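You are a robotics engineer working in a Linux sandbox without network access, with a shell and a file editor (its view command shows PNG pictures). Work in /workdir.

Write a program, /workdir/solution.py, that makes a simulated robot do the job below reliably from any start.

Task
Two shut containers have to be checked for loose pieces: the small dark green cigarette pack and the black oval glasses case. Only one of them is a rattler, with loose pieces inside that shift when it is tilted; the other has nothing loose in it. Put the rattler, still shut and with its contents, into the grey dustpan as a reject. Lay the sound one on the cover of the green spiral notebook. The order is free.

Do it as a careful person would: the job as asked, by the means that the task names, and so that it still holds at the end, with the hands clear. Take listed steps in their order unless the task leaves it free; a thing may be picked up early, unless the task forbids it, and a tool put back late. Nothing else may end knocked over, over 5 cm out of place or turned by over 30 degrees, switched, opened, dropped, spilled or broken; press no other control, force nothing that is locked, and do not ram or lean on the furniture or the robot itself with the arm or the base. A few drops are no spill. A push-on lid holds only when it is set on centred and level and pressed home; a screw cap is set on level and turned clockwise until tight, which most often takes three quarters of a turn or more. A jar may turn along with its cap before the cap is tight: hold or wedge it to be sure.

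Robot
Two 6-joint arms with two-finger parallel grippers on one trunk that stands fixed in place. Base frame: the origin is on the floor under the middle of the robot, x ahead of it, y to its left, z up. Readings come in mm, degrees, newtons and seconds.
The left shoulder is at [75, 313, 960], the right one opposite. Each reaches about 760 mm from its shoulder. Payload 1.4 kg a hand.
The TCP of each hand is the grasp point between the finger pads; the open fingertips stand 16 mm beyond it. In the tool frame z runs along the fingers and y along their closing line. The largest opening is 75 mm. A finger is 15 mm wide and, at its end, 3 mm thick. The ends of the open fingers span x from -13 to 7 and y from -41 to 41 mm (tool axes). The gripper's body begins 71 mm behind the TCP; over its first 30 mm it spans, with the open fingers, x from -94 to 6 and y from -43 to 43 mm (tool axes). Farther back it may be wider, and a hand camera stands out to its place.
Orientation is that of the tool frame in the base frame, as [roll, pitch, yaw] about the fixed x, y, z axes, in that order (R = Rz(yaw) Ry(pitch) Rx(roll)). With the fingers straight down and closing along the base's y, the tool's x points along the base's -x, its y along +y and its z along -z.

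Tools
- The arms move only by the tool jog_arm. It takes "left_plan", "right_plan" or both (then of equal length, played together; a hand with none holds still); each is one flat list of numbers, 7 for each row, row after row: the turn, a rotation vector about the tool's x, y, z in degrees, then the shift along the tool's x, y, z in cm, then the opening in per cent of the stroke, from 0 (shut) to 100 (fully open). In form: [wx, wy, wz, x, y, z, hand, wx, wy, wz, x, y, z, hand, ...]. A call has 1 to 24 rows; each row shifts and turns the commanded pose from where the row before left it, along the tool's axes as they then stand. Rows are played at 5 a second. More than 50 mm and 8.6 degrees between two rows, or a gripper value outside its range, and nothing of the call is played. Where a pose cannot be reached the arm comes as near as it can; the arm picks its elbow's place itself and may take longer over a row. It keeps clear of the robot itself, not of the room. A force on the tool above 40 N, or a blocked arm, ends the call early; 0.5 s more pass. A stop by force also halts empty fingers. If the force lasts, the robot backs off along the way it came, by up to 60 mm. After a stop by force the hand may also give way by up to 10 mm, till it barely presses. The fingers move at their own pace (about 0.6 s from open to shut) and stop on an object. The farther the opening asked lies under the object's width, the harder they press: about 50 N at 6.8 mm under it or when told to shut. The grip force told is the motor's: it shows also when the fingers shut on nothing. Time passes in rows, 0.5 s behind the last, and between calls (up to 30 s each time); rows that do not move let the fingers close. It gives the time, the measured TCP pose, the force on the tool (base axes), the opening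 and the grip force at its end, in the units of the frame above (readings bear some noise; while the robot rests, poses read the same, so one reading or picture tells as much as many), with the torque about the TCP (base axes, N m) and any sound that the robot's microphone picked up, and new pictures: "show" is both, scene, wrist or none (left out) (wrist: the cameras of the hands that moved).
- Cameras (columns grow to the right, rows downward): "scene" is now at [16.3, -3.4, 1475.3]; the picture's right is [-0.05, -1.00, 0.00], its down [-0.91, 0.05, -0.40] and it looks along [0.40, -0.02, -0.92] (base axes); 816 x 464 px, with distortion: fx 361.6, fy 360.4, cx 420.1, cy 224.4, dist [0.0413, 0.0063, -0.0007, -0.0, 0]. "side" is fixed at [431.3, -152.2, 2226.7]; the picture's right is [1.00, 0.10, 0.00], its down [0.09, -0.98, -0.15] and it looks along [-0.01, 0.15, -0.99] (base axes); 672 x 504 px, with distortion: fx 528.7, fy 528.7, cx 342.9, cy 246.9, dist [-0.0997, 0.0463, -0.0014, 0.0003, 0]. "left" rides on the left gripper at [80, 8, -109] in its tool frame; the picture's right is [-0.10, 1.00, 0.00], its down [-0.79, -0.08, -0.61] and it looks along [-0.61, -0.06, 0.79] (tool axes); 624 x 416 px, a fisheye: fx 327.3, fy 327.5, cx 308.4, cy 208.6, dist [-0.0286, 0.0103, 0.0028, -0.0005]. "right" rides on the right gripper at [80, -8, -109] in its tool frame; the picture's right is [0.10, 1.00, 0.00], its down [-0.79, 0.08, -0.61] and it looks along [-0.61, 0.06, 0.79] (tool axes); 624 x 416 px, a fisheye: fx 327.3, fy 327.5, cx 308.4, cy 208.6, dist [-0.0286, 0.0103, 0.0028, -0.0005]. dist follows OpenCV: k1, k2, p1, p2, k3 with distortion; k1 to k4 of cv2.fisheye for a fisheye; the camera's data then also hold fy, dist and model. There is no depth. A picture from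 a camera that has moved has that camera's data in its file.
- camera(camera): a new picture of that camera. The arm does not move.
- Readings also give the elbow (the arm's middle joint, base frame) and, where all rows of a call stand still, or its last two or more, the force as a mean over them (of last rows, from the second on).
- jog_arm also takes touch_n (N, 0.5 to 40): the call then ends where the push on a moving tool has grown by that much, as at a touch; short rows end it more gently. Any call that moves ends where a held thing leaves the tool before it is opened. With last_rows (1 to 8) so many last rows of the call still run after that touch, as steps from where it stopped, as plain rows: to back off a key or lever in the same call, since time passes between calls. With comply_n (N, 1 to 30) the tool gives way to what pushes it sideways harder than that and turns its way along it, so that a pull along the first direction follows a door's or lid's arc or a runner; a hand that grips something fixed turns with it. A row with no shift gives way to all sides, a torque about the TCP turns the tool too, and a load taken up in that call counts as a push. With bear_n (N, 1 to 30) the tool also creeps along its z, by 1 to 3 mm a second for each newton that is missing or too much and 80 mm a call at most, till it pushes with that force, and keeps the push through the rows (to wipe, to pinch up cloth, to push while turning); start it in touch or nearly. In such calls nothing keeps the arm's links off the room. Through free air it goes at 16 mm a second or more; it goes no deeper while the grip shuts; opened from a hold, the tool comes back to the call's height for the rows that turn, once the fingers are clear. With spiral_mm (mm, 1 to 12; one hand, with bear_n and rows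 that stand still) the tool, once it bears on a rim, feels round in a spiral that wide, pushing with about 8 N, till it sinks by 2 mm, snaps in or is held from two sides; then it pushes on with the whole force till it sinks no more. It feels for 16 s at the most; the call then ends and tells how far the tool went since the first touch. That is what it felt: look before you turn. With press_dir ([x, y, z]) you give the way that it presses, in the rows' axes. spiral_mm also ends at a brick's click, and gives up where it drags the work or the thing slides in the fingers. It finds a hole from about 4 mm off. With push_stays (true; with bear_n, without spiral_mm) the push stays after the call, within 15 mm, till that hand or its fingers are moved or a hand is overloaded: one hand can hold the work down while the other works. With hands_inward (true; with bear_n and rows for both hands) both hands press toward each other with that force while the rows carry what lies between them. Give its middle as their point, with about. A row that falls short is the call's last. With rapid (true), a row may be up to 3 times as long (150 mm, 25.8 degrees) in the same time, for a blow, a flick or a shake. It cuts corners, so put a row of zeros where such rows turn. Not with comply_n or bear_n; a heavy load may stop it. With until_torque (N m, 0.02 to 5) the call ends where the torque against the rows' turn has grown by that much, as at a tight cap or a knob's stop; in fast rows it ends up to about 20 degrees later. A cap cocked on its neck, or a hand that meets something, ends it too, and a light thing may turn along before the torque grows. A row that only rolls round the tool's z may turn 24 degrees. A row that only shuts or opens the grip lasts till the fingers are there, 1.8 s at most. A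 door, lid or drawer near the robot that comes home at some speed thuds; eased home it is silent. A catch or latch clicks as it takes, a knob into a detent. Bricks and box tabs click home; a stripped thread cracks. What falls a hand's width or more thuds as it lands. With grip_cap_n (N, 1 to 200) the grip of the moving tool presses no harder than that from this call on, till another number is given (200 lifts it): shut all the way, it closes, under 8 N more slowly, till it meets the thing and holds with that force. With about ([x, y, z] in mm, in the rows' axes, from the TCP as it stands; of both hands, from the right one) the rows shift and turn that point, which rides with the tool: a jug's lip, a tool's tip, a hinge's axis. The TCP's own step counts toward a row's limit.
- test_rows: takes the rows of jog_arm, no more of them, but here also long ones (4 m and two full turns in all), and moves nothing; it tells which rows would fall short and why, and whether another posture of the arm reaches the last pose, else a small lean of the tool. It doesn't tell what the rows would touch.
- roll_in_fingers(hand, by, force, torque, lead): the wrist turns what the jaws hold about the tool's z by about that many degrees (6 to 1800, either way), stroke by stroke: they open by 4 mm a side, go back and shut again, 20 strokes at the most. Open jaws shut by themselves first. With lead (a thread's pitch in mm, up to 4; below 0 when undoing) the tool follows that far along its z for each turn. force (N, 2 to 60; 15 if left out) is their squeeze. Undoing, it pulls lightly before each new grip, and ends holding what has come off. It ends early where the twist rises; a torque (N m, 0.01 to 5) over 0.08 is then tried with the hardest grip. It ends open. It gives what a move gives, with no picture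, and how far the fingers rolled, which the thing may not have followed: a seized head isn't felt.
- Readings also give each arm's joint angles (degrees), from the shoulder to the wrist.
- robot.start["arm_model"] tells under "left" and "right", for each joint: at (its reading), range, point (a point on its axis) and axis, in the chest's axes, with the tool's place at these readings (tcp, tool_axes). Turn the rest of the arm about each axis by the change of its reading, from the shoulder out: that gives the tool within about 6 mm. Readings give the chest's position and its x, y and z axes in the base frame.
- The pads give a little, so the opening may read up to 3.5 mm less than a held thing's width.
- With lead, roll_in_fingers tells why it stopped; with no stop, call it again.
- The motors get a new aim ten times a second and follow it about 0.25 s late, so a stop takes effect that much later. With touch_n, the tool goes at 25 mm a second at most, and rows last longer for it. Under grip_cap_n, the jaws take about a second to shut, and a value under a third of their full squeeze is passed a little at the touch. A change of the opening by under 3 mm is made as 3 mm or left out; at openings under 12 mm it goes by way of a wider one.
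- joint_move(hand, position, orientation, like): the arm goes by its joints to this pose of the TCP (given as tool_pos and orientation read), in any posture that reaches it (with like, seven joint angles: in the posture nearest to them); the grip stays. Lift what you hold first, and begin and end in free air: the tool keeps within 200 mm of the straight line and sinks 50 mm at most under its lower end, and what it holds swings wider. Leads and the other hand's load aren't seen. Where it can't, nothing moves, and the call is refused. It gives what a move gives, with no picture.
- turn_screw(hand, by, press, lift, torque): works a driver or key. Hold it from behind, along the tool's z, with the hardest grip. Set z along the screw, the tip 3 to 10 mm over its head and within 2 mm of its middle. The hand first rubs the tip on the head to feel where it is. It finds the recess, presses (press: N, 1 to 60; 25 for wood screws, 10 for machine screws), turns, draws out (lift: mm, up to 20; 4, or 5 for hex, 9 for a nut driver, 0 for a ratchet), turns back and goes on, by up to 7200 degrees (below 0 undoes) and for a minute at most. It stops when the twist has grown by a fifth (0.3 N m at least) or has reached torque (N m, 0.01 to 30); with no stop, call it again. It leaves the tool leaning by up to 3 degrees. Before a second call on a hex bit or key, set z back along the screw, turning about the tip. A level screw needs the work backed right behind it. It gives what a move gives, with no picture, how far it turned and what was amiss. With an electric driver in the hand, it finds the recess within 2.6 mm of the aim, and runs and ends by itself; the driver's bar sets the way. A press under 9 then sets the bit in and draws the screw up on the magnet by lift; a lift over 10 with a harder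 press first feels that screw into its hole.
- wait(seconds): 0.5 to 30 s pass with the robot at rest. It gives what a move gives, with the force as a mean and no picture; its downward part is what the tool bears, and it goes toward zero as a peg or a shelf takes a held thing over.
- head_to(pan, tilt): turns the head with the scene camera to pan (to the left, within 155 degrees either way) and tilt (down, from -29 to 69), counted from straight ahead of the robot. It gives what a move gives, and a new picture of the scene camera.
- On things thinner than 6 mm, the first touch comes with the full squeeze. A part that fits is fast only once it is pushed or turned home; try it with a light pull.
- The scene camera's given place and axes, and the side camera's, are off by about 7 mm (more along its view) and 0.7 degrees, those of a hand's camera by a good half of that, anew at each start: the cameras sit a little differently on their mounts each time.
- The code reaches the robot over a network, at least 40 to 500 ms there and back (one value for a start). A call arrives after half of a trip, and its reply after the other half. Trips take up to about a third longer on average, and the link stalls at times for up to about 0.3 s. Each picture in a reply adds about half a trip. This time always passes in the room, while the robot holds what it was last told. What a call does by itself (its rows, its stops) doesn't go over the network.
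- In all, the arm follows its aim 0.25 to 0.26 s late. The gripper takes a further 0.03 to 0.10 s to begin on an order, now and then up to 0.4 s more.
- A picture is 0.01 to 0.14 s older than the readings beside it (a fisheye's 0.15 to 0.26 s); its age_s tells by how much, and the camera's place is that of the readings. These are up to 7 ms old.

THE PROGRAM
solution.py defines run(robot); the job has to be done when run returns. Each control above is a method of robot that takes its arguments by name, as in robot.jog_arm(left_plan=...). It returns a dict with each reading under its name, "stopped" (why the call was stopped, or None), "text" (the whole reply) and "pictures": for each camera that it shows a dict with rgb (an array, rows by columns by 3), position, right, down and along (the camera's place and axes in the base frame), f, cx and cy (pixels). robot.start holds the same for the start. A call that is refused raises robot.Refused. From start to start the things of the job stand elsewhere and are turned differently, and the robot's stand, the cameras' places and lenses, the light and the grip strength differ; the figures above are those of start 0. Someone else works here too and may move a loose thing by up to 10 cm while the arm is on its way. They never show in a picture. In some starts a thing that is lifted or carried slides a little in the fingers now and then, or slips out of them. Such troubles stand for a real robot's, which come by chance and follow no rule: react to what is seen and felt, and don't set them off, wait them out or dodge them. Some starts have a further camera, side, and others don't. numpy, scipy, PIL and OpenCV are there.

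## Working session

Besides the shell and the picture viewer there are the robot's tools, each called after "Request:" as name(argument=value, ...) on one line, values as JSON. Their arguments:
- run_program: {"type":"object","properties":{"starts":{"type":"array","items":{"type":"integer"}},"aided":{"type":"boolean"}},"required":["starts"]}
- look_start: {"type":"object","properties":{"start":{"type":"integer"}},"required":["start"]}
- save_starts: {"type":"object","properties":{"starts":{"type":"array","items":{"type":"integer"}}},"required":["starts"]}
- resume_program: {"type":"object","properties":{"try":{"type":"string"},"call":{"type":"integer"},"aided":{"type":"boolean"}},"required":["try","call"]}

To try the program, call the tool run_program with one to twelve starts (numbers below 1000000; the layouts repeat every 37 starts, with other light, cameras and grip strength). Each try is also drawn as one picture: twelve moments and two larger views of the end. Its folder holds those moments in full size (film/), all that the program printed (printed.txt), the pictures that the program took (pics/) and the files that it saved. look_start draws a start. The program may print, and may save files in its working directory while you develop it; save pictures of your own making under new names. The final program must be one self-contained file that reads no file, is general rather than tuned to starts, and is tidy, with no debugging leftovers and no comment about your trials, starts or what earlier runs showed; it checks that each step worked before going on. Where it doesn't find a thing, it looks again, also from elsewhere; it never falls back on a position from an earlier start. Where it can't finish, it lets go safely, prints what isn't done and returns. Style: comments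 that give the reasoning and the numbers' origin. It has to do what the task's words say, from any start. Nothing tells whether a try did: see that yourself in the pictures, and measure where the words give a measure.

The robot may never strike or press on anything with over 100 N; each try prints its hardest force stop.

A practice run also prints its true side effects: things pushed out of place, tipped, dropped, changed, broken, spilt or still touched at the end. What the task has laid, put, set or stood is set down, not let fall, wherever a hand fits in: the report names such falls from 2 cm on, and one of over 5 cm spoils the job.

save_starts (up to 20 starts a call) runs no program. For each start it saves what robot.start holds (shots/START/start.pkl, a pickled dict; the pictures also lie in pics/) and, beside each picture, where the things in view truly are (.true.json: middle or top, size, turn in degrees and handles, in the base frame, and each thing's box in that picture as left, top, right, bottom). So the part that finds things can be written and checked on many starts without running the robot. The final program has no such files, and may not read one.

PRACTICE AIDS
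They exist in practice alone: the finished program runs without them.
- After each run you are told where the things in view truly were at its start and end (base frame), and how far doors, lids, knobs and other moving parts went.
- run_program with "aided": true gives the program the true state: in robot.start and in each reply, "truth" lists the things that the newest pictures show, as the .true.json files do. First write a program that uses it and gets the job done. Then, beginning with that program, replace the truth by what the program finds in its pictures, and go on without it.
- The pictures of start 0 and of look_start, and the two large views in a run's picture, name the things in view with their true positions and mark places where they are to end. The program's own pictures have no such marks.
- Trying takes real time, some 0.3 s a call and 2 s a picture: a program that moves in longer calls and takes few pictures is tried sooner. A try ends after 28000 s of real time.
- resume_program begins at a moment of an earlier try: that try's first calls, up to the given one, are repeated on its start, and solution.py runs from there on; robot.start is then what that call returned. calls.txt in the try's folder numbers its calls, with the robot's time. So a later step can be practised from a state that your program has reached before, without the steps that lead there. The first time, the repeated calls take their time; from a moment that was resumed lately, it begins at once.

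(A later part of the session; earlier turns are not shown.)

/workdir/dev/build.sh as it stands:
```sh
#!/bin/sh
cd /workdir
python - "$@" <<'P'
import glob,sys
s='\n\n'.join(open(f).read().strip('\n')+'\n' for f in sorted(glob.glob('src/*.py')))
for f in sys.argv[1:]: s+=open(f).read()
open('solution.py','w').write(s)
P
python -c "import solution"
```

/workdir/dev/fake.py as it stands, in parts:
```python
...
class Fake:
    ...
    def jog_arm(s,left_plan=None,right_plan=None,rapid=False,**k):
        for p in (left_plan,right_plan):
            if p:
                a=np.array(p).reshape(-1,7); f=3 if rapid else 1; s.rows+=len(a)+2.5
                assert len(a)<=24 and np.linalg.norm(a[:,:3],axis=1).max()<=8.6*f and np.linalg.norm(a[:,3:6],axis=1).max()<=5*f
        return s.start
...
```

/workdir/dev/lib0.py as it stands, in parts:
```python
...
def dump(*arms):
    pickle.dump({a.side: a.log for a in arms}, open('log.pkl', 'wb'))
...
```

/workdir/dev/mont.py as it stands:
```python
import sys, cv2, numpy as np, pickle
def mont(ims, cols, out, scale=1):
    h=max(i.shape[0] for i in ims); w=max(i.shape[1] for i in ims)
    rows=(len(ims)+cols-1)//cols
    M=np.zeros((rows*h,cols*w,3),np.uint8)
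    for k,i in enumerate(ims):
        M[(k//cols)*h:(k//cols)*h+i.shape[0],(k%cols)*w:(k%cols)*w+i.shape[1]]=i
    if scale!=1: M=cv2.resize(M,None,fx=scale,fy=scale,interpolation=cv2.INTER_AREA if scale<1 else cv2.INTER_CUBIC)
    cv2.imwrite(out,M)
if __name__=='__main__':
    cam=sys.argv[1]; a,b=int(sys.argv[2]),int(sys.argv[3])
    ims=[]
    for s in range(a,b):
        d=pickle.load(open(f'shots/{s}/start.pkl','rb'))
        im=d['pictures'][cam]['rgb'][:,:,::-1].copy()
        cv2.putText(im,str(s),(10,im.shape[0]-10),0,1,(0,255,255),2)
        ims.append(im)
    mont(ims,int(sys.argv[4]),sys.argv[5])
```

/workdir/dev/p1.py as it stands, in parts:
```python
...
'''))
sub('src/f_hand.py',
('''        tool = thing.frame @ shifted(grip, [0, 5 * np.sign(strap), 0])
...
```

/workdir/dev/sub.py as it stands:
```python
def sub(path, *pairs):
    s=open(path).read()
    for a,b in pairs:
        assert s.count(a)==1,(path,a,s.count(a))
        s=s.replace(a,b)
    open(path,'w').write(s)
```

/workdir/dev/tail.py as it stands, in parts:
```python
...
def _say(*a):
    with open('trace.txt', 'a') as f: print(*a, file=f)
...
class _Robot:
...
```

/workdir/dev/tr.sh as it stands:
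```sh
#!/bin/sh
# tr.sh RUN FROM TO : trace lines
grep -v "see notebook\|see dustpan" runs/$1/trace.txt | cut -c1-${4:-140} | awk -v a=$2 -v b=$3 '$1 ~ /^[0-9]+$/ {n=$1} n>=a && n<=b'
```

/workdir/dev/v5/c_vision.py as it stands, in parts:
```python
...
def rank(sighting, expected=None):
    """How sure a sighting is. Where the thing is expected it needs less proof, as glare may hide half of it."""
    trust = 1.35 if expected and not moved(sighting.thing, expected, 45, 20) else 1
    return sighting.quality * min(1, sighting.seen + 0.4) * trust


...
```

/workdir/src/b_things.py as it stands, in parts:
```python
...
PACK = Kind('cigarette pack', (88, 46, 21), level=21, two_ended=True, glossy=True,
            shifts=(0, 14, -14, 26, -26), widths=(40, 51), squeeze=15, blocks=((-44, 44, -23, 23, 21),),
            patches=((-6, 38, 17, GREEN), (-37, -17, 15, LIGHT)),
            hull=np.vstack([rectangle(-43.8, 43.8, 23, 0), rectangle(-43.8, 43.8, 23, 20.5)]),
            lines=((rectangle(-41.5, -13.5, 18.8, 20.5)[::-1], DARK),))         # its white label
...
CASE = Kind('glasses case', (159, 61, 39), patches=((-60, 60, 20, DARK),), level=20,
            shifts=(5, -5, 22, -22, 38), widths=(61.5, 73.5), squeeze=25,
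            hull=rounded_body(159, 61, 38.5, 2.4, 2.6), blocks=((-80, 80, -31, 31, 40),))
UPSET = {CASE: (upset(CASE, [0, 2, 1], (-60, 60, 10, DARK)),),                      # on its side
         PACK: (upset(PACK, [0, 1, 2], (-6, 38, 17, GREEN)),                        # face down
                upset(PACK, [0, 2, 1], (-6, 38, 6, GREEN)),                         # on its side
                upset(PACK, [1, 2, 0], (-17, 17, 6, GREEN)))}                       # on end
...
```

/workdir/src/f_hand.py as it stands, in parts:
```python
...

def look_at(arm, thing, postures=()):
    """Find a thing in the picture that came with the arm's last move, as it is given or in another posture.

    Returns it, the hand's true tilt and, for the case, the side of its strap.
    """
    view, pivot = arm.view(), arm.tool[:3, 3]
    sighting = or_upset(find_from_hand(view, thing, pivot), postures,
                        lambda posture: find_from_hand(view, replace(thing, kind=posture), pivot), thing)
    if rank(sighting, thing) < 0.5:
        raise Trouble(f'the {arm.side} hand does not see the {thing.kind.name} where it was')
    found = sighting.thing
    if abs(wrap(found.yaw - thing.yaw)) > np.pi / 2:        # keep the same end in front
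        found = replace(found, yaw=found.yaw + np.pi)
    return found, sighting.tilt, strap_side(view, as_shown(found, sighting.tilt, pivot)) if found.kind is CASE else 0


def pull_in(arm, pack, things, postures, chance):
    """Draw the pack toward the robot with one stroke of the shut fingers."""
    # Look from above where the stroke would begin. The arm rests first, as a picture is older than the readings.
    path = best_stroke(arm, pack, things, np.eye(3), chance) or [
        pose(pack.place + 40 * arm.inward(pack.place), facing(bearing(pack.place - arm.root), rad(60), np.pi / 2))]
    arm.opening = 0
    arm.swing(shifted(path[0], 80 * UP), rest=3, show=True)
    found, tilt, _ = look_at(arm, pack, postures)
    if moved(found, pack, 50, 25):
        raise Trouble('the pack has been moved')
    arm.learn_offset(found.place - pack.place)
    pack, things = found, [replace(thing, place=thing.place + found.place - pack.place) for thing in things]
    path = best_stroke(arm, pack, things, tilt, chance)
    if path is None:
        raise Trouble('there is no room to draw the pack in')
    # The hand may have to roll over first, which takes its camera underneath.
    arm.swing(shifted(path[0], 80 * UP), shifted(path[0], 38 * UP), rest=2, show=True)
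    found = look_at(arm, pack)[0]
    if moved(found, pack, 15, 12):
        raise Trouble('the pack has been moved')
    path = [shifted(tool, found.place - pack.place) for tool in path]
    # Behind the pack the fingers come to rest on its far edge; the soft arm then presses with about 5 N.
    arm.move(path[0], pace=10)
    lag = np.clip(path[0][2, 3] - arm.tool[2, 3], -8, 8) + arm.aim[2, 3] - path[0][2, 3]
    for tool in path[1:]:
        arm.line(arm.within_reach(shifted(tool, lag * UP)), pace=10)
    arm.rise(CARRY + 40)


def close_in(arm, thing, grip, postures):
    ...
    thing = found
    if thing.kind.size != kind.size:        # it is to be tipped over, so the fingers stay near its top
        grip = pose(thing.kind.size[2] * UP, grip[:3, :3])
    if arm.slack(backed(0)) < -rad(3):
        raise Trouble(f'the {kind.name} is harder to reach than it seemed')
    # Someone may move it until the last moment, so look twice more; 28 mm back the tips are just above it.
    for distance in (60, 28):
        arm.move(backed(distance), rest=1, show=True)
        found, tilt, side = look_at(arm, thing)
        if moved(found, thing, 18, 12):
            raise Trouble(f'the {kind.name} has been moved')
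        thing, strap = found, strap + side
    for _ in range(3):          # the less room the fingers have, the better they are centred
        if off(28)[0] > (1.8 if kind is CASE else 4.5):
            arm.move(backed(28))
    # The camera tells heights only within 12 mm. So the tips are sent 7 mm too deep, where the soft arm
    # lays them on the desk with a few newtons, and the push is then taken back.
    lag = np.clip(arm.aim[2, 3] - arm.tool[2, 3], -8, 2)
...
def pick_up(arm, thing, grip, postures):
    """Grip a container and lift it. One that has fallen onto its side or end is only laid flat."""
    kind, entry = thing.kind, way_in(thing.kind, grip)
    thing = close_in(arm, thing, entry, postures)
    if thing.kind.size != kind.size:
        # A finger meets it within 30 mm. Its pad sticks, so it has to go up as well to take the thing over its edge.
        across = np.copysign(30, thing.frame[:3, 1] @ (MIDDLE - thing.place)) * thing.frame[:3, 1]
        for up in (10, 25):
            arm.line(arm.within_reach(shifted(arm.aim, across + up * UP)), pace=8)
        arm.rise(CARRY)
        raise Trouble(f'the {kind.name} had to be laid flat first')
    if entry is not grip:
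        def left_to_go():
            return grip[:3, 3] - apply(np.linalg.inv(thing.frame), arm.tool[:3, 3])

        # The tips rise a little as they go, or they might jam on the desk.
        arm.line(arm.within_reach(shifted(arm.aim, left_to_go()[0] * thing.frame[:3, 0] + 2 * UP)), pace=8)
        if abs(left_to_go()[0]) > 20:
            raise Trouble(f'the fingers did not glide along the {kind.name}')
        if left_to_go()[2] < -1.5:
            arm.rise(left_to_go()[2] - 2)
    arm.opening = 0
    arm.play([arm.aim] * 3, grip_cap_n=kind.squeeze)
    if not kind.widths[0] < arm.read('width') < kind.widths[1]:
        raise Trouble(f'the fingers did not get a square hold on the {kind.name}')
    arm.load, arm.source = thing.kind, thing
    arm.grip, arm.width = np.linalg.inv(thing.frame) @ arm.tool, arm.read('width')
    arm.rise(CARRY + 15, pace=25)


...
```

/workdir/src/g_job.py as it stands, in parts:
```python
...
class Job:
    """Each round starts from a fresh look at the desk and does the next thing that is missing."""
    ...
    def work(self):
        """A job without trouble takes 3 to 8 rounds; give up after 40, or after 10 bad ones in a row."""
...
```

Request:
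run_program(starts=[148,164,160,175], aided=true)

```text
start 148: the program ran to its end; ended at 324 s after 116 calls; force stops 0; side effects: none; picture: runs/049_start148/film.png
truly, at the start (base frame, mm): cigarette pack middle [619.0, 269.0, 753.0], turned -146.0 degrees; dustpan middle [423.0, -243.0, 775.0], turned 80.0 degrees; glasses case middle [372.0, 119.0, 763.0], turned -6.0 degrees; notebook middle [658.0, 85.0, 749.0], turned -7.0 degrees
truly, at the end (base frame, mm): cigarette pack middle [666.0, 147.0, 766.0], turned -94.0 degrees; dustpan middle [423.0, -243.0, 775.0], turned 80.0 degrees; glasses case middle [445.0, -186.0, 767.0], turned -7.0 degrees; notebook middle [658.0, 85.0, 749.0], turned -7.0 degrees
truly, parts that move: cigarette pack lid turns from 0 (shut) to 150 (open) degrees: -0 at the start, -0 to -0 on the way, -0 at the end; cover of the yellow paperback book turns from 0 (shut) to 180 (open) degrees: -0 at the start, -0 to -0 on the way, -0 at the end; front half of the yellow paperback book turns from 0 (shut) to 180 (open) degrees: -0 at the start, -0 to -0 on the way, -0 at the end; cover of the blue paperback book turns from 0 (shut) to 180 (open) degrees: -0 at the start, -0 to -0 on the way, -0 at the end; front half of the blue paperback book turns from 0 (shut) to 180 (open) degrees: -0 at the start, -0 to -0 on the way, -0 at the end
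Looking again: left arm: the glasses case is no longer in the fingers.
Looking again: left arm: the glasses case is no longer in the fingers.
Tilted the glasses case: it rattles.
Looking again: the left hand does not see the cigarette pack where it was.
Looking again: the left hand does not see the cigarette pack where it was.
Looking again: the left hand does not see the cigarette pack where it was.
Looking again: the left hand does not see the cigarette pack where it was.
Tilted the cigarette pack: nothing was heard or felt.
Done: the glasses case lies in the dustpan and the cigarette pack lies on the notebook.

start 164: the program ran to its end; ended at 185 s after 81 calls; force stops 0; side effects: none; picture: runs/049_start164/film.png
truly, at the start (base frame, mm): cigarette pack middle [582.0, 526.0, 753.0], turned 97.0 degrees; dustpan middle [760.0, -209.0, 775.0], turned -48.0 degrees; glasses case middle [284.0, 161.0, 763.0], turned 123.0 degrees; notebook middle [573.0, 37.0, 749.0], turned 54.0 degrees; cover of the black paperback book middle [379.0, 788.0, 771.0], turned to -0.0 degrees (shut 0.0, open 180.0); front half of the black paperback book middle [380.0, 788.0, 765.0], turned to -0.0 degrees (shut 0.0, open 180.0); cigarette pack lid middle [541.0, 521.0, 756.0], turned to -0.0 degrees (shut 0.0, open 150.0); black paperback book middle [380.0, 788.0, 755.0], turned -46.0 degrees; cover of the pale pink paperback book middle [485.0, 751.0, 751.0], turned to -0.0 degrees (shut 0.0, open 180.0); front half of the pale pink paperback book middle [485.0, 751.0, 749.0], turned to -0.0 degrees (shut 0.0, open 180.0); pale pink paperback book middle [485.0, 751.0, 745.0], turned 4.0 degrees
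truly, at the end (base frame, mm): cigarette pack middle [564.0, 48.0, 766.0], turned 55.0 degrees; dustpan middle [759.0, -207.0, 775.0], turned -49.0 degrees; glasses case middle [762.0, -254.0, 766.0], turned -5.0 degrees; notebook middle [573.0, 37.0, 749.0], turned 54.0 degrees; cover of the black paperback book middle [379.0, 788.0, 771.0], turned to -0.0 degrees (shut 0.0, open 180.0); front half of the black paperback book middle [380.0, 788.0, 765.0], turned to -0.0 degrees (shut 0.0, open 180.0); black paperback book middle [380.0, 788.0, 755.0], turned -46.0 degrees
truly, parts that move: cover of the black paperback book turns from 0 (shut) to 180 (open) degrees: -0 at the start, -0 to -0 on the way, -0 at the end; front half of the black paperback book turns from 0 (shut) to 180 (open) degrees: -0 at the start, -0 to -0 on the way, -0 at the end; cigarette pack lid turns from 0 (shut) to 150 (open) degrees: -0 at the start, -0 to -0 on the way, -0 at the end; cover of the pale pink paperback book turns from 0 (shut) to 180 (open) degrees: -0 at the start, -0 to -0 on the way, -0 at the end; front half of the pale pink paperback book turns from 0 (shut) to 180 (open) degrees: -0 at the start, -0 to -0 on the way, -0 at the end; cover of the yellow paperback book turns from 0 (shut) to 180 (open) degrees: -0 at the start, -0 to -0 on the way, -0 at the end; front half of the yellow paperback book turns from 0 (shut) to 180 (open) degrees: -0 at the start, -0 to -0 on the way, -0 at the end; cover of the blue paperback book turns from 0 (shut) to 180 (open) degrees: -0 at the start, -0 to -0 on the way, -0 at the end
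Tilted the glasses case: it rattles.
Tilted the cigarette pack: nothing was heard or felt.
Done: the glasses case lies in the dustpan and the cigarette pack lies on the notebook.

start 160: the program ran to its end; ended at 235 s after 109 calls; force stops 0; side effects: none; picture: runs/049_start160/film.png
truly, at the start (base frame, mm): cigarette pack middle [560.0, 356.0, 753.0], turned -155.0 degrees; dustpan middle [395.0, -313.0, 775.0], turned 85.0 degrees; glasses case middle [351.0, 252.0, 763.0], turned -106.0 degrees; notebook middle [548.0, 146.0, 749.0], turned 81.0 degrees; cover of the yellow paperback book middle [648.0, -62.0, 775.0], turned to -0.0 degrees (shut 0.0, open 180.0); front half of the yellow paperback book middle [648.0, -62.0, 772.0], turned to -0.0 degrees (shut 0.0, open 180.0); yellow paperback book middle [648.0, -62.0, 765.0], turned -94.0 degrees; cover of the blue paperback book middle [650.0, -65.0, 760.0], turned to -0.0 degrees (shut 0.0, open 180.0); front half of the blue paperback book middle [650.0, -65.0, 756.0], turned to -0.0 degrees (shut 0.0, open 180.0)
truly, at the end (base frame, mm): cigarette pack middle [542.0, 157.0, 766.0], turned -101.0 degrees; dustpan middle [395.0, -313.0, 775.0], turned 85.0 degrees; glasses case middle [398.0, -261.0, 767.0], turned 176.0 degrees; notebook middle [549.0, 146.0, 749.0], turned 81.0 degrees
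truly, parts that move: cover of the yellow paperback book turns from 0 (shut) to 180 (open) degrees: -0 at the start, -0 to -0 on the way, -0 at the end; front half of the yellow paperback book turns from 0 (shut) to 180 (open) degrees: -0 at the start, -0 to -0 on the way, -0 at the end; cover of the blue paperback book turns from 0 (shut) to 180 (open) degrees: -0 at the start, -0 to -0 on the way, -0 at the end; front half of the blue paperback book turns from 0 (shut) to 180 (open) degrees: -0 at the start, -0 to -0 on the way, -0 at the end; cigarette pack lid turns from 0 (shut) to 150 (open) degrees: -0 at the start, -0 to -0 on the way, -0 at the end
Tilted the glasses case: it rattles.
Tilted the cigarette pack: nothing was heard or felt.
Done: the glasses case lies in the dustpan and the cigarette pack lies on the notebook.

start 175: the program ran to its end; ended at 272 s after 117 calls; force stops 0; side effects: none; picture: runs/049_start175/film.png
truly, at the start (base frame, mm): cigarette pack middle [794.0, 297.0, 753.0], turned -147.0 degrees; dustpan middle [431.0, -442.0, 775.0], turned 79.0 degrees; glasses case middle [377.0, 279.0, 763.0], turned -73.0 degrees; notebook middle [513.0, 35.0, 749.0], turned -92.0 degrees
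truly, at the end (base frame, mm): cigarette pack middle [511.0, 30.0, 766.0], turned 88.0 degrees; dustpan middle [431.0, -442.0, 775.0], turned 79.0 degrees; glasses case middle [448.0, -389.0, 767.0], turned -10.0 degrees; notebook middle [513.0, 35.0, 749.0], turned -92.0 degrees
truly, parts that move: cigarette pack lid turns from 0 (shut) to 150 (open) degrees: -0 at the start, -0 to -0 on the way, -0 at the end; cover of the white paperback book turns from 0 (shut) to 180 (open) degrees: -0 at the start, -0 to -0 on the way, -0 at the end; front half of the white paperback book turns from 0 (shut) to 180 (open) degrees: -0 at the start, -0 to -0 on the way, -0 at the end; cover of the pale pink paperback book turns from 0 (shut) to 180 (open) degrees: -0 at the start, -0 to -0 on the way, -0 at the end; front half of the pale pink paperback book turns from 0 (shut) to 180 (open) degrees: -0 at the start, -0 to -0 on the way, -0 at the end; cover of the black paperback book turns from 0 (shut) to 180 (open) degrees: -0 at the start, -0 to -0 on the way, -0 at the end; front half of the black paperback book turns from 0 (shut) to 180 (open) degrees: -0 at the start, -0 to -0 on the way, -0 at the end; cover of the yellow paperback book turns from 0 (shut) to 180 (open) degrees: -0 at the start, -0 to -0 on the way, -0 at the end
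Looking again: the glasses case has been moved.
Tilted the glasses case: it rattles.
Tilted the cigarette pack: nothing was heard or felt.
Done: the glasses case lies in the dustpan and the cigarette pack lies on the notebook.
```

```bash
cd /workdir && grep -n "!!\|see pack\|plan\|==" runs/049_start148/trace.txt | cut -c1-150 | sed -n 1,200p | awk 'NR>12' | head -70; cat dev/lp.py | head -20
```

```text
70:   see pack [606 260 743] -55  q0.89 s1.00 [0.0 0.0] TRUE [619 269 753] -146.0 t0
74:   plan right lean 20 shift 5 case [428 -188 745] 171
75:== pick_up case [397 104 743] -174
106:== lower case [443 -184 742] 171
116:== survey
118:   see pack [606 260 743] -55  q0.89 s1.00 [0.0 0.0] TRUE [619 269 753] -146.0 t0
122:   plan left lean 40 shift 0 pack [657 108 761] -7
123:== pick_up pack [612 240 748] -55
125:   see pack [626 264 752] -57  q0.81 s1.00 [-1.1 3.0] TRUE [619 269 753] -146.0 t0
127:   see pack [623 265 752] -59  q0.56 s1.00 [-0.4 3.6] TRUE [619 269 753] -146.0 t0
129:   see pack [623 265 752] -59  q0.35 s1.00 [-0.1 3.8] TRUE [619 269 753] -146.0 t0
130:!! pick_up the left hand does not see the cigarette pack where it was
131:== recover
133:== survey
135:   see pack [606 260 743] -55  q0.88 s1.00 [0.0 0.0] TRUE [619 269 753] -146.0 t0
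139:   plan left lean 40 shift 14 pack [667 102 765] -7
140:== pick_up pack [626 264 752] -55
142:   see pack [624 267 754] -58  q0.78 s1.00 [-1.1 2.8] TRUE [619 269 753] -146.0 t0
143:   see pack [623 269 756] -58 UPSET21 q0.68 s1.00 [-1.2 2.1] TRUE [619 269 753] -146.0 t0
144:   see pack [645 223 730] 164 UPSET46 q0.53 s1.00 [-0.5 1.0] TRUE [619 269 753] -146.0 t0
145:   see pack [614 265 745] -66 UPSET88 q0.32 s1.00 [-1.3 -1.0] TRUE [619 269 753] -146.0 t0
147:   see pack [623 266 752] -58  q0.42 s1.00 [-0.6 3.5] TRUE [619 269 753] -146.0 t0
149:   see pack [627 265 752] -58  q0.31 s1.00 [-1.3 3.1] TRUE [619 269 753] -146.0 t0
150:!! pick_up the left hand does not see the cigarette pack where it was
151:== recover
153:== survey
155:   see pack [606 260 743] -55  q0.88 s1.00 [0.0 0.0] TRUE [619 269 753] -146.0 t0
159:   plan left lean 40 shift 0 pack [668 136 767] -7
160:== pick_up pack [624 267 754] -55
162:   see pack [624 268 754] -58  q0.79 s1.00 [-1.1 2.7] TRUE [619 269 753] -146.0 t0
163:   see pack [624 271 756] -58 UPSET21 q0.66 s1.00 [-1.0 1.6] TRUE [619 269 753] -146.0 t0
164:   see pack [647 225 730] 163 UPSET46 q0.55 s1.00 [-0.4 0.5] TRUE [619 269 753] -146.0 t0
165:   see pack [603 304 748] 80 UPSET88 q0.38 s1.00 [-0.9 1.2] TRUE [619 269 753] -146.0 t0
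167:   see pack [623 266 752] -58  q0.53 s1.00 [-0.4 3.6] TRUE [619 269 753] -146.0 t0
169:   see pack [622 267 753] -59  q0.35 s1.00 [0.2 3.2] TRUE [619 269 753] -146.0 t0
170:!! pick_up the left hand does not see the cigarette pack where it was
171:== recover
173:== survey
175:   see pack [606 260 743] -55  q0.88 s1.00 [0.0 0.0] TRUE [619 269 753] -146.0 t0
179:   plan left lean 40 shift 14 pack [663 92 767] -7
180:== pick_up pack [624 269 754] -55
182:   see pack [623 269 753] -58  q0.73 s1.00 [-1.2 2.8] TRUE [619 269 753] -146.0 t0
183:   see pack [622 275 757] -58 UPSET21 q0.59 s1.00 [-0.3 0.8] TRUE [619 269 753] -146.0 t0
184:   see pack [655 250 728] -57 UPSET46 q0.48 s1.00 [0.3 0.2] TRUE [619 269 753] -146.0 t0
185:   see pack [602 302 742] 83 UPSET88 q0.36 s1.00 [-2.0 1.3] TRUE [619 269 753] -146.0 t0
187:   see pack [625 266 753] -58  q0.53 s1.00 [-0.6 3.8] TRUE [619 269 753] -146.0 t0
189:   see pack [617 261 751] -73  q0.32 s1.00 [0.7 -0.7] TRUE [619 269 753] -146.0 t0
190:!! pick_up the left hand does not see the cigarette pack where it was
191:== recover
193:== survey
195:   see pack [606 260 743] -55  q0.89 s1.00 [0.0 0.0] TRUE [619 269 753] -146.0 t0
199:   plan left lean 35 shift 14 pack [668 137 766] -7
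200:== pick_up pack [623 269 753] -55
202:   see pack [625 267 754] -58  q0.80 s1.00 [-1.5 2.5] TRUE [619 269 753] -146.0 t0
203:   see pack [625 268 756] -58 UPSET21 q0.73 s1.00 [-1.6 1.9] TRUE [619 269 753] -146.0 t0
204:   see pack [644 245 730] -51 UPSET46 q0.42 s1.00 [0.0 0.3] TRUE [619 269 753] -146.0 t0
205:   see pack [613 292 749] -155 UPSET88 q0.41 s1.00 [-0.6 0.6] TRUE [619 269 753] -146.0 t0
207:   see pack [624 265 752] -58  q0.78 s1.00 [-0.7 3.0] TRUE [619 269 753] -146.0 t0
209:   see pack [624 264 751] -58  q0.44 s1.00 [-1.0 2.6] TRUE [619 269 753] -146.0 t0
225:== lower pack [669 136 767] -7
234:== survey
236:   see pack [668 148 743] -5  q0.75 s1.00 [0.0 0.0] TRUE [666 147 766] -94.0 t0
# montage of logged pictures: lp.py RUN n1 n2 ...
import sys,pickle; sys.path.insert(0,'dev')
from mont import *
L=pickle.load(open(f'runs/{sys.argv[1]}/log.pkl','rb')); ims=[]
for n in map(int,sys.argv[2:]):
    for e in L:
        if e['n']==n:
            for c,p in (e['r'].get('pictures') or {}).items():
                im=np.ascontiguousarray(p['rgb'][:,:,::-1]); im=cv2.LUT(im,np.uint8(255*(np.arange(256)/255)**.7))
                if c=='scene': im=np.ascontiguousarray(im[:416,96:720])
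                cv2.putText(im,f'{n} {c}',(5,400),0,.7,(0,255,255),2); ims.append(im)
mont(ims,3 if len(ims)>4 else 2,'dev/m1.png')
```

```bash
cd /workdir && sed -n 124,128p runs/049_start148/trace.txt | cut -c1-100; sed -n 201,208p runs/049_start148/trace.txt | cut -c1-60 | grep -v see; n=$(sed -n 124p runs/049_start148/trace.txt | cut -d' ' -f1); m=$(sed -n 208p runs/049_start148/trace.txt | cut -d' ' -f1); python dev/lp.py 049_start148 $n $((n+1)) $((n+2)) $m
```

```text
68 l t185.5 n12 at[558 303 842] err[-7 -4 0] e83 F[-5 -2 0] w74.9 g0 T[619 269 753] t0  
   see pack [626 264 752] -57  q0.81 s1.00 [-1.1 3.0] TRUE [619 269 753] -146.0 t0
69 l t187.6 n4 at[608 302 819] err[-2 3 3] e68 F[-7 -1 1] w74.9 g0 T[619 269 753] t0  
   see pack [623 265 752] -59  q0.56 s1.00 [-0.4 3.6] TRUE [619 269 753] -146.0 t0
70 l t189.6 n3 at[612 283 792] err[-2 5 3] e67 F[-6 -1 1] w74.9 g0 T[619 269 753] t0  
92 l t270.8 n12 at[573 342 858] err[2 0 5] e66 F[-3 -1 0] w7
93 l t273.8 n4 at[591 309 822] err[-3 2 5] e67 F[-4 0 0] w74
94 l t275.8 n3 at[608 290 794] err[-2 2 5] e63 F[-6 -2 1] w7
```

View /workdir/dev/m1.png

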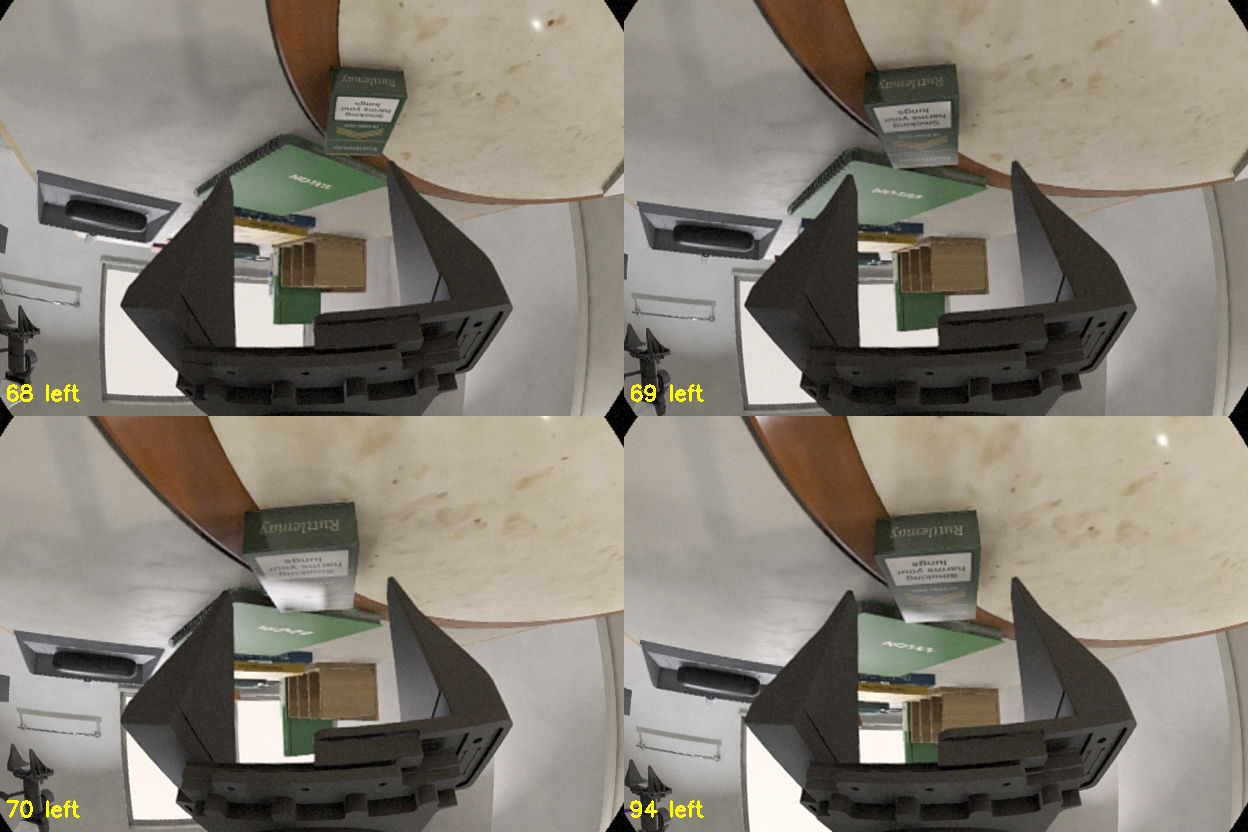

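```bash
cd /workdir && python - <<'P'
import sys; sys.path.insert(0,'dev')
from sub import sub
sub('src/f_hand.py',
('''def look_at(arm, thing, postures=()):
    """Find a thing in the picture that came with the arm's last move, as it is given or in another posture.

    Returns it, the hand's true tilt and, for the case, the side of its strap.
    """''','''def look_at(arm, thing, postures=(), again=False):
    """Find a thing in the picture that came with the arm's last move, as it is given or in another posture.

    One that this hand has just seen needs less proof: from lower down, the glossy pack may mirror
    the window. Returns the thing, the hand's true tilt and, for the case, the side of its strap.
    """'''),
("    if rank(sighting, thing) < 0.5:\n","    if rank(sighting, thing) < (0.35 if again else 0.5):\n"),
("    found = look_at(arm, pack)[0]\n","    found = look_at(arm, pack, again=True)[0]\n"),
("        found, tilt, side = look_at(arm, thing)\n","        found, tilt, side = look_at(arm, thing, again=True)\n"))
P
grep -n "UPSET46 q0.[789]\|UPSET88 q0.[789]\|laid flat" runs/046_start163/trace.txt | cut -c1-130 | head; sh dev/tr.sh 046_start163 296 312 110 | grep -v "see " | head -40; ls -d runs/033_start5; sh dev/tr.sh 033_start5 14 21 120 | head -30
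```

```text
21:   see pack [733 314 743] -83 UPSET46 q0.96 s1.00 [0.0 0.0] TRUE [733 310 766] -123.0 t90
30:   see pack [750 315 720] -84 UPSET46 q0.94 s1.00 [0.1 -6.1] TRUE [733 310 766] -123.0 t90
33:   see pack [753 310 717] 95 UPSET46 q0.94 s0.53 [-1.0 0.2] TRUE [733 310 766] -123.0 t90
52:   see pack [724 312 722] -84 UPSET46 q0.80 s1.00 [-1.8 -1.7] TRUE [713 307 766] -127.0 t90
55:   see pack [727 310 722] 95 UPSET46 q0.91 s0.58 [-0.8 -0.3] TRUE [713 307 766] -127.0 t90
64:   see pack [627 301 743] -77 UPSET46 q0.91 s1.00 [0.0 0.0] TRUE [626 298 766] 30.0 t90
73:   see pack [630 306 734] -78 UPSET46 q0.83 s1.00 [-1.5 -1.1] TRUE [626 298 766] 30.0 t90
76:   see pack [631 305 738] -78 UPSET46 q0.95 s0.82 [-0.7 -0.6] TRUE [626 298 766] 30.0 t90
85:   see pack [560 296 743] -77 UPSET46 q0.91 s1.00 [0.0 0.0] TRUE [559 292 766] -157.0 t90
130:   see pack [560 296 743] -78 UPSET46 q0.91 s1.00 [0.0 0.0] TRUE [559 292 766] -157.0 t90
297 l t724.8 n27 at[586 124 853] err[-10 -1 2] e55 F[-6 3 -2] w69.3 g22 T[591 125 859] t12  
   held [3.4 8.8 23.8] False TRUE dz 14 t12
298 l t730.1 n22 at[587 125 854] err[-9 0 2] e54 F[-6 3 -0] w69.3 g22 T[593 127 859] t12  
   check [0.078 0.010] 0 True
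299 l t733.0 n10 at[632 116 837] err[-7 -3 4] e35 F[2 -2 1] w69.3 g22 T[638 112 850] t14  
   held [3.4 8.8 23.8] False TRUE dz 7 t14
   goals moved False
301 l t735.1 n4 at[634 118 774] err[-12 -4 3] e48 F[-14 4 1] w69.3 g22 T[632 117 776] t14  
   goals moved False
== lower case [644 127 729] 167
303 l t736.4 n1 at[641 118 767] err[-9 -5 5] e44 F[-5 1 2] w69.3 g22 T[645 116 776] t14  
304 l t737.4 n1 at[644 118 766] err[-4 -6 14] e45 F[1 -0 2] w69.3 g22 T[649 115 776] t13  
305 l t738.3 n1 at[648 116 765] err[-1 -8 21] e46 F[-5 1 4] w69.3 g22 T[653 114 776] t13  
306 l t739.5 n2 at[640 120 756] err[-17 -1 -14] e35 F[3 -2 -2] w69.3 g22 T[658 113 785] t14  
  -> 12.08
307 l t740.8 n2 at[648 118 764] err[-9 -4 -6] e37 F[5 -3 -0] w75.0 g0 T[651 115 776] t15  
308 l t742.8 n6 at[635 122 856] err[-9 -4 -14] e29 F[11 -4 0] w75.0 g0 T[651 115 776] t15  
== survey
309 l t747.9 n22 at[146 563 1004] err[-1 -5 1] e87 F[-0 -3 -5] w75.0 g0 T[651 115 776] t15  
   plan left lean 20 shift 0 pack [421 -24 716] -180
== pick_up pack [571 302 716] 103
311 l t759.0 n13 at[562 350 847] err[3 -3 14] e45 F[5 0 3] w75.0 g0 T[559 292 766] t90  
312 l t761.5 n3 at[546 321 822] err[-7 -0 -2] e33 F[8 1 1] w75.0 g0 T[559 292 766] t90  
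!! pick_up the cigarette pack has been moved
== recover
runs/033_start5
14 l t27.6 n4 at[320 234 845] err[-5 1 -6] e123 F[-1 -0 -4] w67.0 g22 T[358 227 846] t2  
15 l t30.2 n7 at[474 122 849] err[-2 -0 -0] e70 F[-3 2 -0] w66.6 g22 T[495 147 851] t9  
   held [42.0 -0.1 23.7] False TRUE dz 18 t9
16 l t34.5 n18 at[471 123 851] err[-4 1 1] e71 F[-5 3 -1] w66.0 g22 T[493 148 853] t11  
   held [42.5 -0.0 22.4] False TRUE dz 17 t11
17 l t38.7 n18 at[473 122 850] err[-3 -0 0] e70 F[-6 4 -1] w66.0 g22 T[495 147 852] t11  
   held [42.9 -0.1 22.9] False TRUE dz 17 t11
18 l t42.0 n18 at[453 121 900] err[0 0 0] e65 F[8 0 1] w41.3 g0 T[458 120 787] t83  stopped in row 11 (left hand): the h
== recover
== survey
19 l t44.8 n11 at[149 571 1004] err[2 3 -0] e87 F[1 3 2] w75.0 g0 T[458 120 787] t83  
   see pack [628 282 743] -17 q0.96 s1.00 [0.0 0.0] TRUE [613 287 753] -107.0 t0
   see case [486 125 743] 111 q0.65 s1.00 [0.0 0.0] TRUE [458 120 787] 111.0 t83
   see case [486 130 743] 111 q0.65 s1.00 [0.0 0.0] TRUE [458 120 787] 111.0 t83
   see case [477 119 743] 114 q0.61 s1.00 [0.0 0.0] TRUE [458 120 787] 111.0 t83
   plan left lean 28 shift 34 case [525 78 748] 179
== pick_up case [467 128 748] 111
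```

```bash
cd /workdir && sed -n 78,86p runs/046_start163/trace.txt | cut -c1-110; head -30 runs/046_start163/calls.txt | tail -8 | cut -c1-100; sed -n 18,22p runs/033_start5/calls.txt | cut -c1-100
cat > dev/e24.py <<'P'


def run(robot):
    robot=_Robot(robot)
    try:
        robot.start=robot.jog_arm(left_plan=[0,0,0,0,0,0,100],right_plan=[0,0,0,0,0,0,100],show='both')
        J=Job(robot)
        K=KIND
        J.postures[K]=UPSET[K]; J.checks[CASE].shifts=[0]; J.checks[PACK].shifts=[0]; J.missing=lambda:[K] if not J.moves[K] else []
        J.work()
    except Trouble as e: _say('TROUBLE',e)
    finally: _pickle.dump(_LOG, open('log.pkl', 'wb'))
P
echo "KIND=PACK" > dev/k.py; sh dev/build.sh dev/tail.py dev/k.py dev/e24.py
```

```text
31 l t106.4 n5 at[647 296 767] err[24 1 26] e74 F[7 -0 2] w0.0 g41 T[607 296 766] t90  
32 l t108.2 n5 at[609 294 767] err[26 -1 26] e89 F[5 1 1] w0.0 g42 T[571 293 766] t90  
33 l t110.4 n7 at[579 297 853] err[-4 2 -8] e84 F[0 1 -2] w0.0 g41 T[559 292 766] t90  
== survey
34 l t113.9 n14 at[148 568 1008] err[1 0 4] e86 F[0 -1 -2] w74.4 g0 T[559 292 766] t90  
   see pack [570 303 743] 101  q0.49 s1.00 [0.0 0.0] TRUE [559 292 766] -157.0 t90
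   see pack [570 303 743] 100 UPSET21 q0.67 s1.00 [0.0 0.0] TRUE [559 292 766] -157.0 t90
   see pack [560 296 743] -77 UPSET46 q0.91 s1.00 [0.0 0.0] TRUE [559 292 766] -157.0 t90
   see pack [525 295 743] 110 UPSET88 q0.50 s1.00 [0.0 0.0] TRUE [559 292 766] -157.0 t90
23 80.8 s jog_arm
24 82.6 s jog_arm
25 84.7 s jog_arm
26 88.4 s jog_arm
27 89.7 s head_to
28 99.3 s jog_arm
29 102.5 s jog_arm
30 104.6 s jog_arm
18 42.0 s jog_arm
19 44.8 s jog_arm
20 45.9 s head_to
21 48.4 s head_to
22 50.3 s head_to
```

Request:
resume_program(try="046_start163", call=34, aided=true)

```text
start 163: the program ran to its end; ended at 257 s after 60 calls; force stops 0; side effects: none; picture: runs/050_start163/film.png
truly, at the start (base frame, mm): cigarette pack middle [769.0, 314.0, 753.0], turned 8.0 degrees; dustpan middle [473.0, -268.0, 775.0], turned 90.0 degrees; glasses case middle [366.0, 244.0, 763.0], turned -61.0 degrees; notebook middle [619.0, 125.0, 749.0], turned -101.0 degrees
truly, at the end (base frame, mm): cigarette pack middle [403.0, -43.0, 753.0], turned -88.0 degrees; dustpan middle [473.0, -268.0, 775.0], turned 90.0 degrees; glasses case middle [366.0, 244.0, 763.0], turned -61.0 degrees; notebook middle [619.0, 125.0, 749.0], turned -101.0 degrees
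truly, parts that move: cigarette pack lid turns from 0 (shut) to 150 (open) degrees: -0 at the start, -0 to 1.4 on the way, -0 at the end; cover of the white paperback book turns from 0 (shut) to 180 (open) degrees: -0 at the start, -0 to -0 on the way, -0 at the end; front half of the white paperback book turns from 0 (shut) to 180 (open) degrees: -0 at the start, -0 to -0 on the way, -0 at the end; cover of the yellow paperback book turns from 0 (shut) to 180 (open) degrees: -0 at the start, -0 to -0 on the way, -0 at the end; front half of the yellow paperback book turns from 0 (shut) to 180 (open) degrees: -0 at the start, -0 to -0 on the way, -0 at the end; cover of the blue paperback book turns from 0 (shut) to 180 (open) degrees: -0 at the start, -0 to -0 on the way, -0 at the end; front half of the blue paperback book turns from 0 (shut) to 180 (open) degrees: -0 at the start, -0 to -0 on the way, -0 at the end; cover of the pale pink paperback book turns from 0 (shut) to 180 (open) degrees: -0 at the start, -0 to -0 on the way, -0 at the end
Looking again: the cigarette pack had to be laid flat first.
Looking again: the cigarette pack had to be laid flat first.
Looking again: the cigarette pack has been moved.
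Looking again: the cigarette pack had to be laid flat first.
Done: the glasses case lies on the notebook and the cigarette pack lies in the dustpan.
```

```bash
cd /workdir && grep -v "see notebook\|see dustpan\|see case" runs/050_start163/trace.txt | awk '/see pack/ && !/UPSET46/ {next} {print}' | cut -c1-125 | head -75
```

```text
== survey
2 l t116.4 n2 at[148 568 1007] err[1 1 3] e87 F[2 3 1] w74.4 g0   
3 r t117.5 n2 at[147 -568 1003] err[-0 -0 -0] e88 F[1 -2 1] w75.0 g0   
   see pack [560 296 743] -78 UPSET46 q0.91 s1.00 [0.0 0.0] TRUE [559 292 766] -157.0 t90
   plan left lean 20 shift 0 pack [410 -30 743] 0
== pick_up pack [560 296 743] -78
5 l t128.3 n13 at[551 344 874] err[2 -2 15] e50 F[1 1 2] w74.4 g0 T[559 292 766] t90  
   see pack [557 299 743] -80 UPSET46 q0.85 s1.00 [1.2 -3.9] TRUE [559 292 766] -157.0 t90
6 l t130.7 n3 at[552 322 842] err[1 1 11] e53 F[-1 1 2] w74.4 g0 T[559 292 766] t90  
   see pack [559 296 742] -80 UPSET46 q0.85 s1.00 [0.5 -4.6] TRUE [559 292 766] -157.0 t90
7 l t132.4 n3 at[558 307 812] err[2 2 9] e56 F[-0 1 1] w74.4 g0 T[559 292 766] t90  
   see pack [560 296 741] -80 UPSET46 q0.85 s1.00 [0.2 -5.2] TRUE [559 292 766] -157.0 t90
8 l t134.6 n5 at[561 298 780] err[3 4 9] e57 F[3 2 1] w74.4 g0 T[559 292 766] t90  
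9 l t135.5 n1 at[560 298 780] err[1 3 2] e57 F[-0 0 -0] w74.4 g0 T[559 292 766] t90  
10 l t137.0 n4 at[528 292 784] err[-0 3 -3] e71 F[6 1 -0] w74.4 g0 T[557 291 767] t95  
11 l t138.8 n5 at[500 286 810] err[1 3 -2] e81 F[6 2 -1] w74.4 g0 T[559 292 766] t90  
12 l t140.5 n5 at[498 286 886] err[-1 3 -6] e72 F[-0 0 -2] w74.4 g0 T[559 292 766] t90  
!! pick_up the cigarette pack had to be laid flat first
== recover
== survey
13 l t143.6 n12 at[149 571 1007] err[2 4 3] e87 F[1 4 1] w74.4 g0 T[559 292 766] t90  
   see pack [560 295 743] -79 UPSET46 q0.92 s1.00 [0.0 0.0] TRUE [559 292 766] -155.0 t90
   plan left lean 20 shift 0 pack [407 -27 743] 0
== pick_up pack [556 299 743] -79
15 l t154.3 n13 at[550 350 873] err[3 1 14] e50 F[2 1 2] w74.4 g0 T[559 292 766] t90  
   see pack [549 299 743] -79 UPSET46 q0.76 s1.00 [0.6 0.1] TRUE [559 292 766] -155.0 t90
16 l t157.1 n4 at[544 324 839] err[2 5 8] e59 F[3 1 2] w74.4 g0 T[559 292 766] t90  
   see pack [559 294 741] -79 UPSET46 q0.86 s1.00 [0.5 -4.8] TRUE [559 292 766] -155.0 t90
17 l t158.9 n3 at[555 304 812] err[0 4 7] e57 F[-6 -1 0] w74.4 g0 T[559 292 766] t90  
   see pack [560 296 741] -79 UPSET46 q0.88 s1.00 [0.1 -5.2] TRUE [559 292 766] -155.0 t90
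18 l t161.0 n5 at[563 296 782] err[3 4 10] e57 F[-9 1 2] w74.4 g0 T[559 292 766] t90  
19 l t161.9 n1 at[560 296 782] err[0 4 2] e57 F[-1 0 -0] w74.4 g0 T[559 292 766] t90  
20 l t163.5 n4 at[530 289 788] err[-1 3 -2] e72 F[7 1 -1] w74.4 g0 T[557 291 767] t94  
21 l t165.2 n5 at[504 283 813] err[3 2 -2] e81 F[6 0 -1] w74.4 g0 T[563 292 766] t90  
22 l t166.9 n5 at[499 281 891] err[-2 1 -5] e72 F[-2 -0 -2] w74.4 g0 T[563 292 766] t90  
!! pick_up the cigarette pack had to be laid flat first
== recover
== survey
23 l t170.1 n12 at[151 570 1008] err[4 2 5] e87 F[2 4 1] w74.4 g0 T[563 292 766] t90  
   see pack [564 296 743] -76 UPSET46 q0.94 s1.00 [0.0 0.0] TRUE [563 292 766] -140.0 t90
   plan left lean 20 shift 0 pack [399 -26 743] 0
== pick_up pack [554 299 743] -76
25 l t180.8 n13 at[542 352 864] err[0 2 5] e56 F[7 2 1] w74.4 g0 T[563 292 766] t90  
   see pack [560 296 743] -78 UPSET46 q0.84 s1.00 [0.1 -3.1] TRUE [563 292 766] -140.0 t90
26 l t183.4 n4 at[558 320 842] err[-0 5 2] e38 F[8 2 1] w74.4 g0 T[563 292 766] t90  
   see pack [540 303 735] -78 UPSET46 q0.75 s1.00 [1.3 1.4] TRUE [563 292 766] -140.0 t90
!! pick_up the cigarette pack has been moved
== recover
27 l t185.0 n2 at[553 318 857] err[-1 4 -9] e35 F[8 2 -1] w74.4 g0 T[563 292 766] t90  
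== survey
28 l t189.6 n19 at[147 565 1001] err[0 -3 -2] e88 F[-0 -1 -3] w74.4 g0 T[563 292 766] t90  
   see pack [564 295 743] 104 UPSET46 q0.94 s1.00 [0.0 0.0] TRUE [563 292 766] -140.0 t90
   plan left lean 20 shift 0 pack [406 -29 743] -180
== pick_up pack [560 296 743] 104
30 l t200.2 n13 at[550 350 873] err[2 3 14] e50 F[3 1 3] w74.4 g0 T[563 292 766] t90  
   see pack [560 298 742] 102 UPSET46 q0.82 s1.00 [1.2 -3.9] TRUE [563 292 766] -140.0 t90
31 l t203.0 n4 at[556 320 842] err[3 5 11] e52 F[-0 0 1] w74.4 g0 T[563 292 766] t90  
   see pack [562 296 741] 102 UPSET46 q0.75 s1.00 [0.7 -3.5] TRUE [563 292 766] -140.0 t90
32 l t204.7 n3 at[562 307 814] err[3 6 12] e44 F[4 1 1] w74.4 g0 T[563 292 766] t90  
   see pack [562 296 738] -78 UPSET46 q0.73 s1.00 [1.4 -1.9] TRUE [563 292 766] -140.0 t90
33 l t206.9 n5 at[563 297 776] err[4 6 10] e51 F[0 0 1] w74.4 g0 T[563 292 766] t90  
34 l t207.8 n1 at[560 297 776] err[2 6 2] e51 F[-5 -0 1] w74.4 g0 T[563 292 766] t90  
35 l t209.3 n4 at[531 289 780] err[1 5 -3] e66 F[5 0 -2] w74.4 g0 T[557 290 766] t91  
36 l t211.1 n5 at[500 283 806] err[0 5 -2] e78 F[6 1 -0] w74.4 g0 T[523 281 757] t170  
37 l t212.8 n5 at[500 281 882] err[-0 3 -7] e68 F[1 0 -2] w74.4 g0 T[520 280 753] t180  
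!! pick_up the cigarette pack had to be laid flat first
== recover
== survey
38 l t216.0 n12 at[148 571 1006] err[1 4 2] e87 F[1 2 2] w74.4 g0 T[520 280 753] t180  
   plan left lean 20 shift 14 pack [406 -27 742] -180
== pick_up pack [517 288 742] 102
40 l t225.2 n13 at[511 325 866] err[2 1 7] e72 F[-3 -0 -0] w74.4 g0 T[520 280 753] t180  
41 l t227.3 n5 at[515 292 815] err[1 4 6] e72 F[-5 0 0] w74.4 g0 T[520 280 753] t180  
42 l t229.2 n3 at[519 281 785] err[-0 5 6] e71 F[-4 0 0] w74.4 g0 T[520 280 753] t180  
43 l t231.3 n5 at[526 272 758] err[4 5 11] e72 F[-4 1 4] w74.4 g0 T[520 280 753] t180  
```

```bash
cd /workdir && sed -i 's/for up in (10, 25):/for up in (7, 15):/' src/f_hand.py && sh dev/build.sh dev/tail.py dev/k.py dev/e24.py
```

```text
(no output)
```

Request:
resume_program(try="046_start163", call=34, aided=true)

```text
start 163: the program ran to its end; ended at 183 s after 35 calls; force stops 0; side effects: none; picture: runs/051_start163/film.png
truly, at the start (base frame, mm): cigarette pack middle [769.0, 314.0, 753.0], turned 8.0 degrees; dustpan middle [473.0, -268.0, 775.0], turned 90.0 degrees; glasses case middle [366.0, 244.0, 763.0], turned -61.0 degrees; notebook middle [619.0, 125.0, 749.0], turned -101.0 degrees
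truly, at the end (base frame, mm): cigarette pack middle [405.0, -48.0, 753.0], turned -89.0 degrees; dustpan middle [473.0, -268.0, 775.0], turned 90.0 degrees; glasses case middle [366.0, 244.0, 763.0], turned -61.0 degrees; notebook middle [619.0, 125.0, 749.0], turned -101.0 degrees
truly, parts that move: cigarette pack lid turns from 0 (shut) to 150 (open) degrees: 0 at the start, 0 to 0.9 on the way, -0 at the end; cover of the yellow paperback book turns from 0 (shut) to 180 (open) degrees: -0 at the start, -0 to -0 on the way, -0 at the end; front half of the yellow paperback book turns from 0 (shut) to 180 (open) degrees: -0 at the start, -0 to -0 on the way, -0 at the end; cover of the blue paperback book turns from 0 (shut) to 180 (open) degrees: -0 at the start, -0 to -0 on the way, -0 at the end; front half of the blue paperback book turns from 0 (shut) to 180 (open) degrees: -0 at the start, -0 to -0 on the way, -0 at the end
Looking again: the cigarette pack had to be laid flat first.
Done: the glasses case lies on the notebook and the cigarette pack lies in the dustpan.
```

```bash
cd /workdir && grep -B4 "laid flat" runs/051_start163/trace.txt | cut -c1-110; echo "KIND=CASE" > dev/k.py; sh dev/build.sh dev/tail.py dev/k.py dev/e24.py
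```

```text
9 l t135.1 n1 at[562 297 780] err[2 4 3] e56 F[-0 -0 -1] w74.4 g0 T[559 292 766] t90  
10 l t136.8 n4 at[529 292 782] err[-1 4 -2] e71 F[8 1 -2] w74.4 g0 T[557 291 767] t94  
11 l t138.5 n5 at[501 286 798] err[1 4 -2] e82 F[5 1 -2] w74.4 g0 T[522 284 753] t180  
12 l t140.4 n5 at[499 286 873] err[-1 4 -6] e73 F[-5 0 -3] w74.4 g0 T[522 284 753] t180  
!! pick_up the cigarette pack had to be laid flat first
```

Request:
resume_program(try="033_start5", call=19, aided=true)

```text
start 5: the program ran to its end; ended at 106 s after 38 calls; force stops 0; side effects: none; picture: runs/052_start5/film.png
truly, at the start (base frame, mm): cigarette pack middle [613.0, 287.0, 753.0], turned -107.0 degrees; dustpan middle [423.0, -318.0, 775.0], turned 90.0 degrees; glasses case middle [321.0, 196.0, 763.0], turned -15.0 degrees; notebook middle [530.0, 70.0, 749.0], turned 90.0 degrees; cover of the yellow paperback book middle [648.0, -112.0, 775.0], turned to -0.0 degrees (shut 0.0, open 180.0); front half of the yellow paperback book middle [648.0, -112.0, 772.0], turned to -0.0 degrees (shut 0.0, open 180.0); yellow paperback book middle [648.0, -112.0, 765.0], turned -94.0 degrees; cover of the blue paperback book middle [650.0, -115.0, 760.0], turned to -0.0 degrees (shut 0.0, open 180.0); front half of the blue paperback book middle [650.0, -115.0, 756.0], turned to -0.0 degrees (shut 0.0, open 180.0)
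truly, at the end (base frame, mm): cigarette pack middle [613.0, 287.0, 753.0], turned -107.0 degrees; dustpan middle [423.0, -318.0, 775.0], turned 90.0 degrees; glasses case middle [522.0, 70.0, 776.0], turned 179.0 degrees; notebook middle [530.0, 70.0, 749.0], turned 90.0 degrees
truly, parts that move: cover of the yellow paperback book turns from 0 (shut) to 180 (open) degrees: -0 at the start, -0 to -0 on the way, -0 at the end; front half of the yellow paperback book turns from 0 (shut) to 180 (open) degrees: -0 at the start, -0 to -0 on the way, -0 at the end; cover of the blue paperback book turns from 0 (shut) to 180 (open) degrees: -0 at the start, -0 to -0 on the way, -0 at the end; front half of the blue paperback book turns from 0 (shut) to 180 (open) degrees: -0 at the start, -0 to -0 on the way, -0 at the end; cigarette pack lid turns from 0 (shut) to 150 (open) degrees: -0 at the start, -0 to -0 on the way, -0 at the end
Looking again: the glasses case had to be laid flat first.
Done: the glasses case lies on the notebook and the cigarette pack lies in the dustpan.
```

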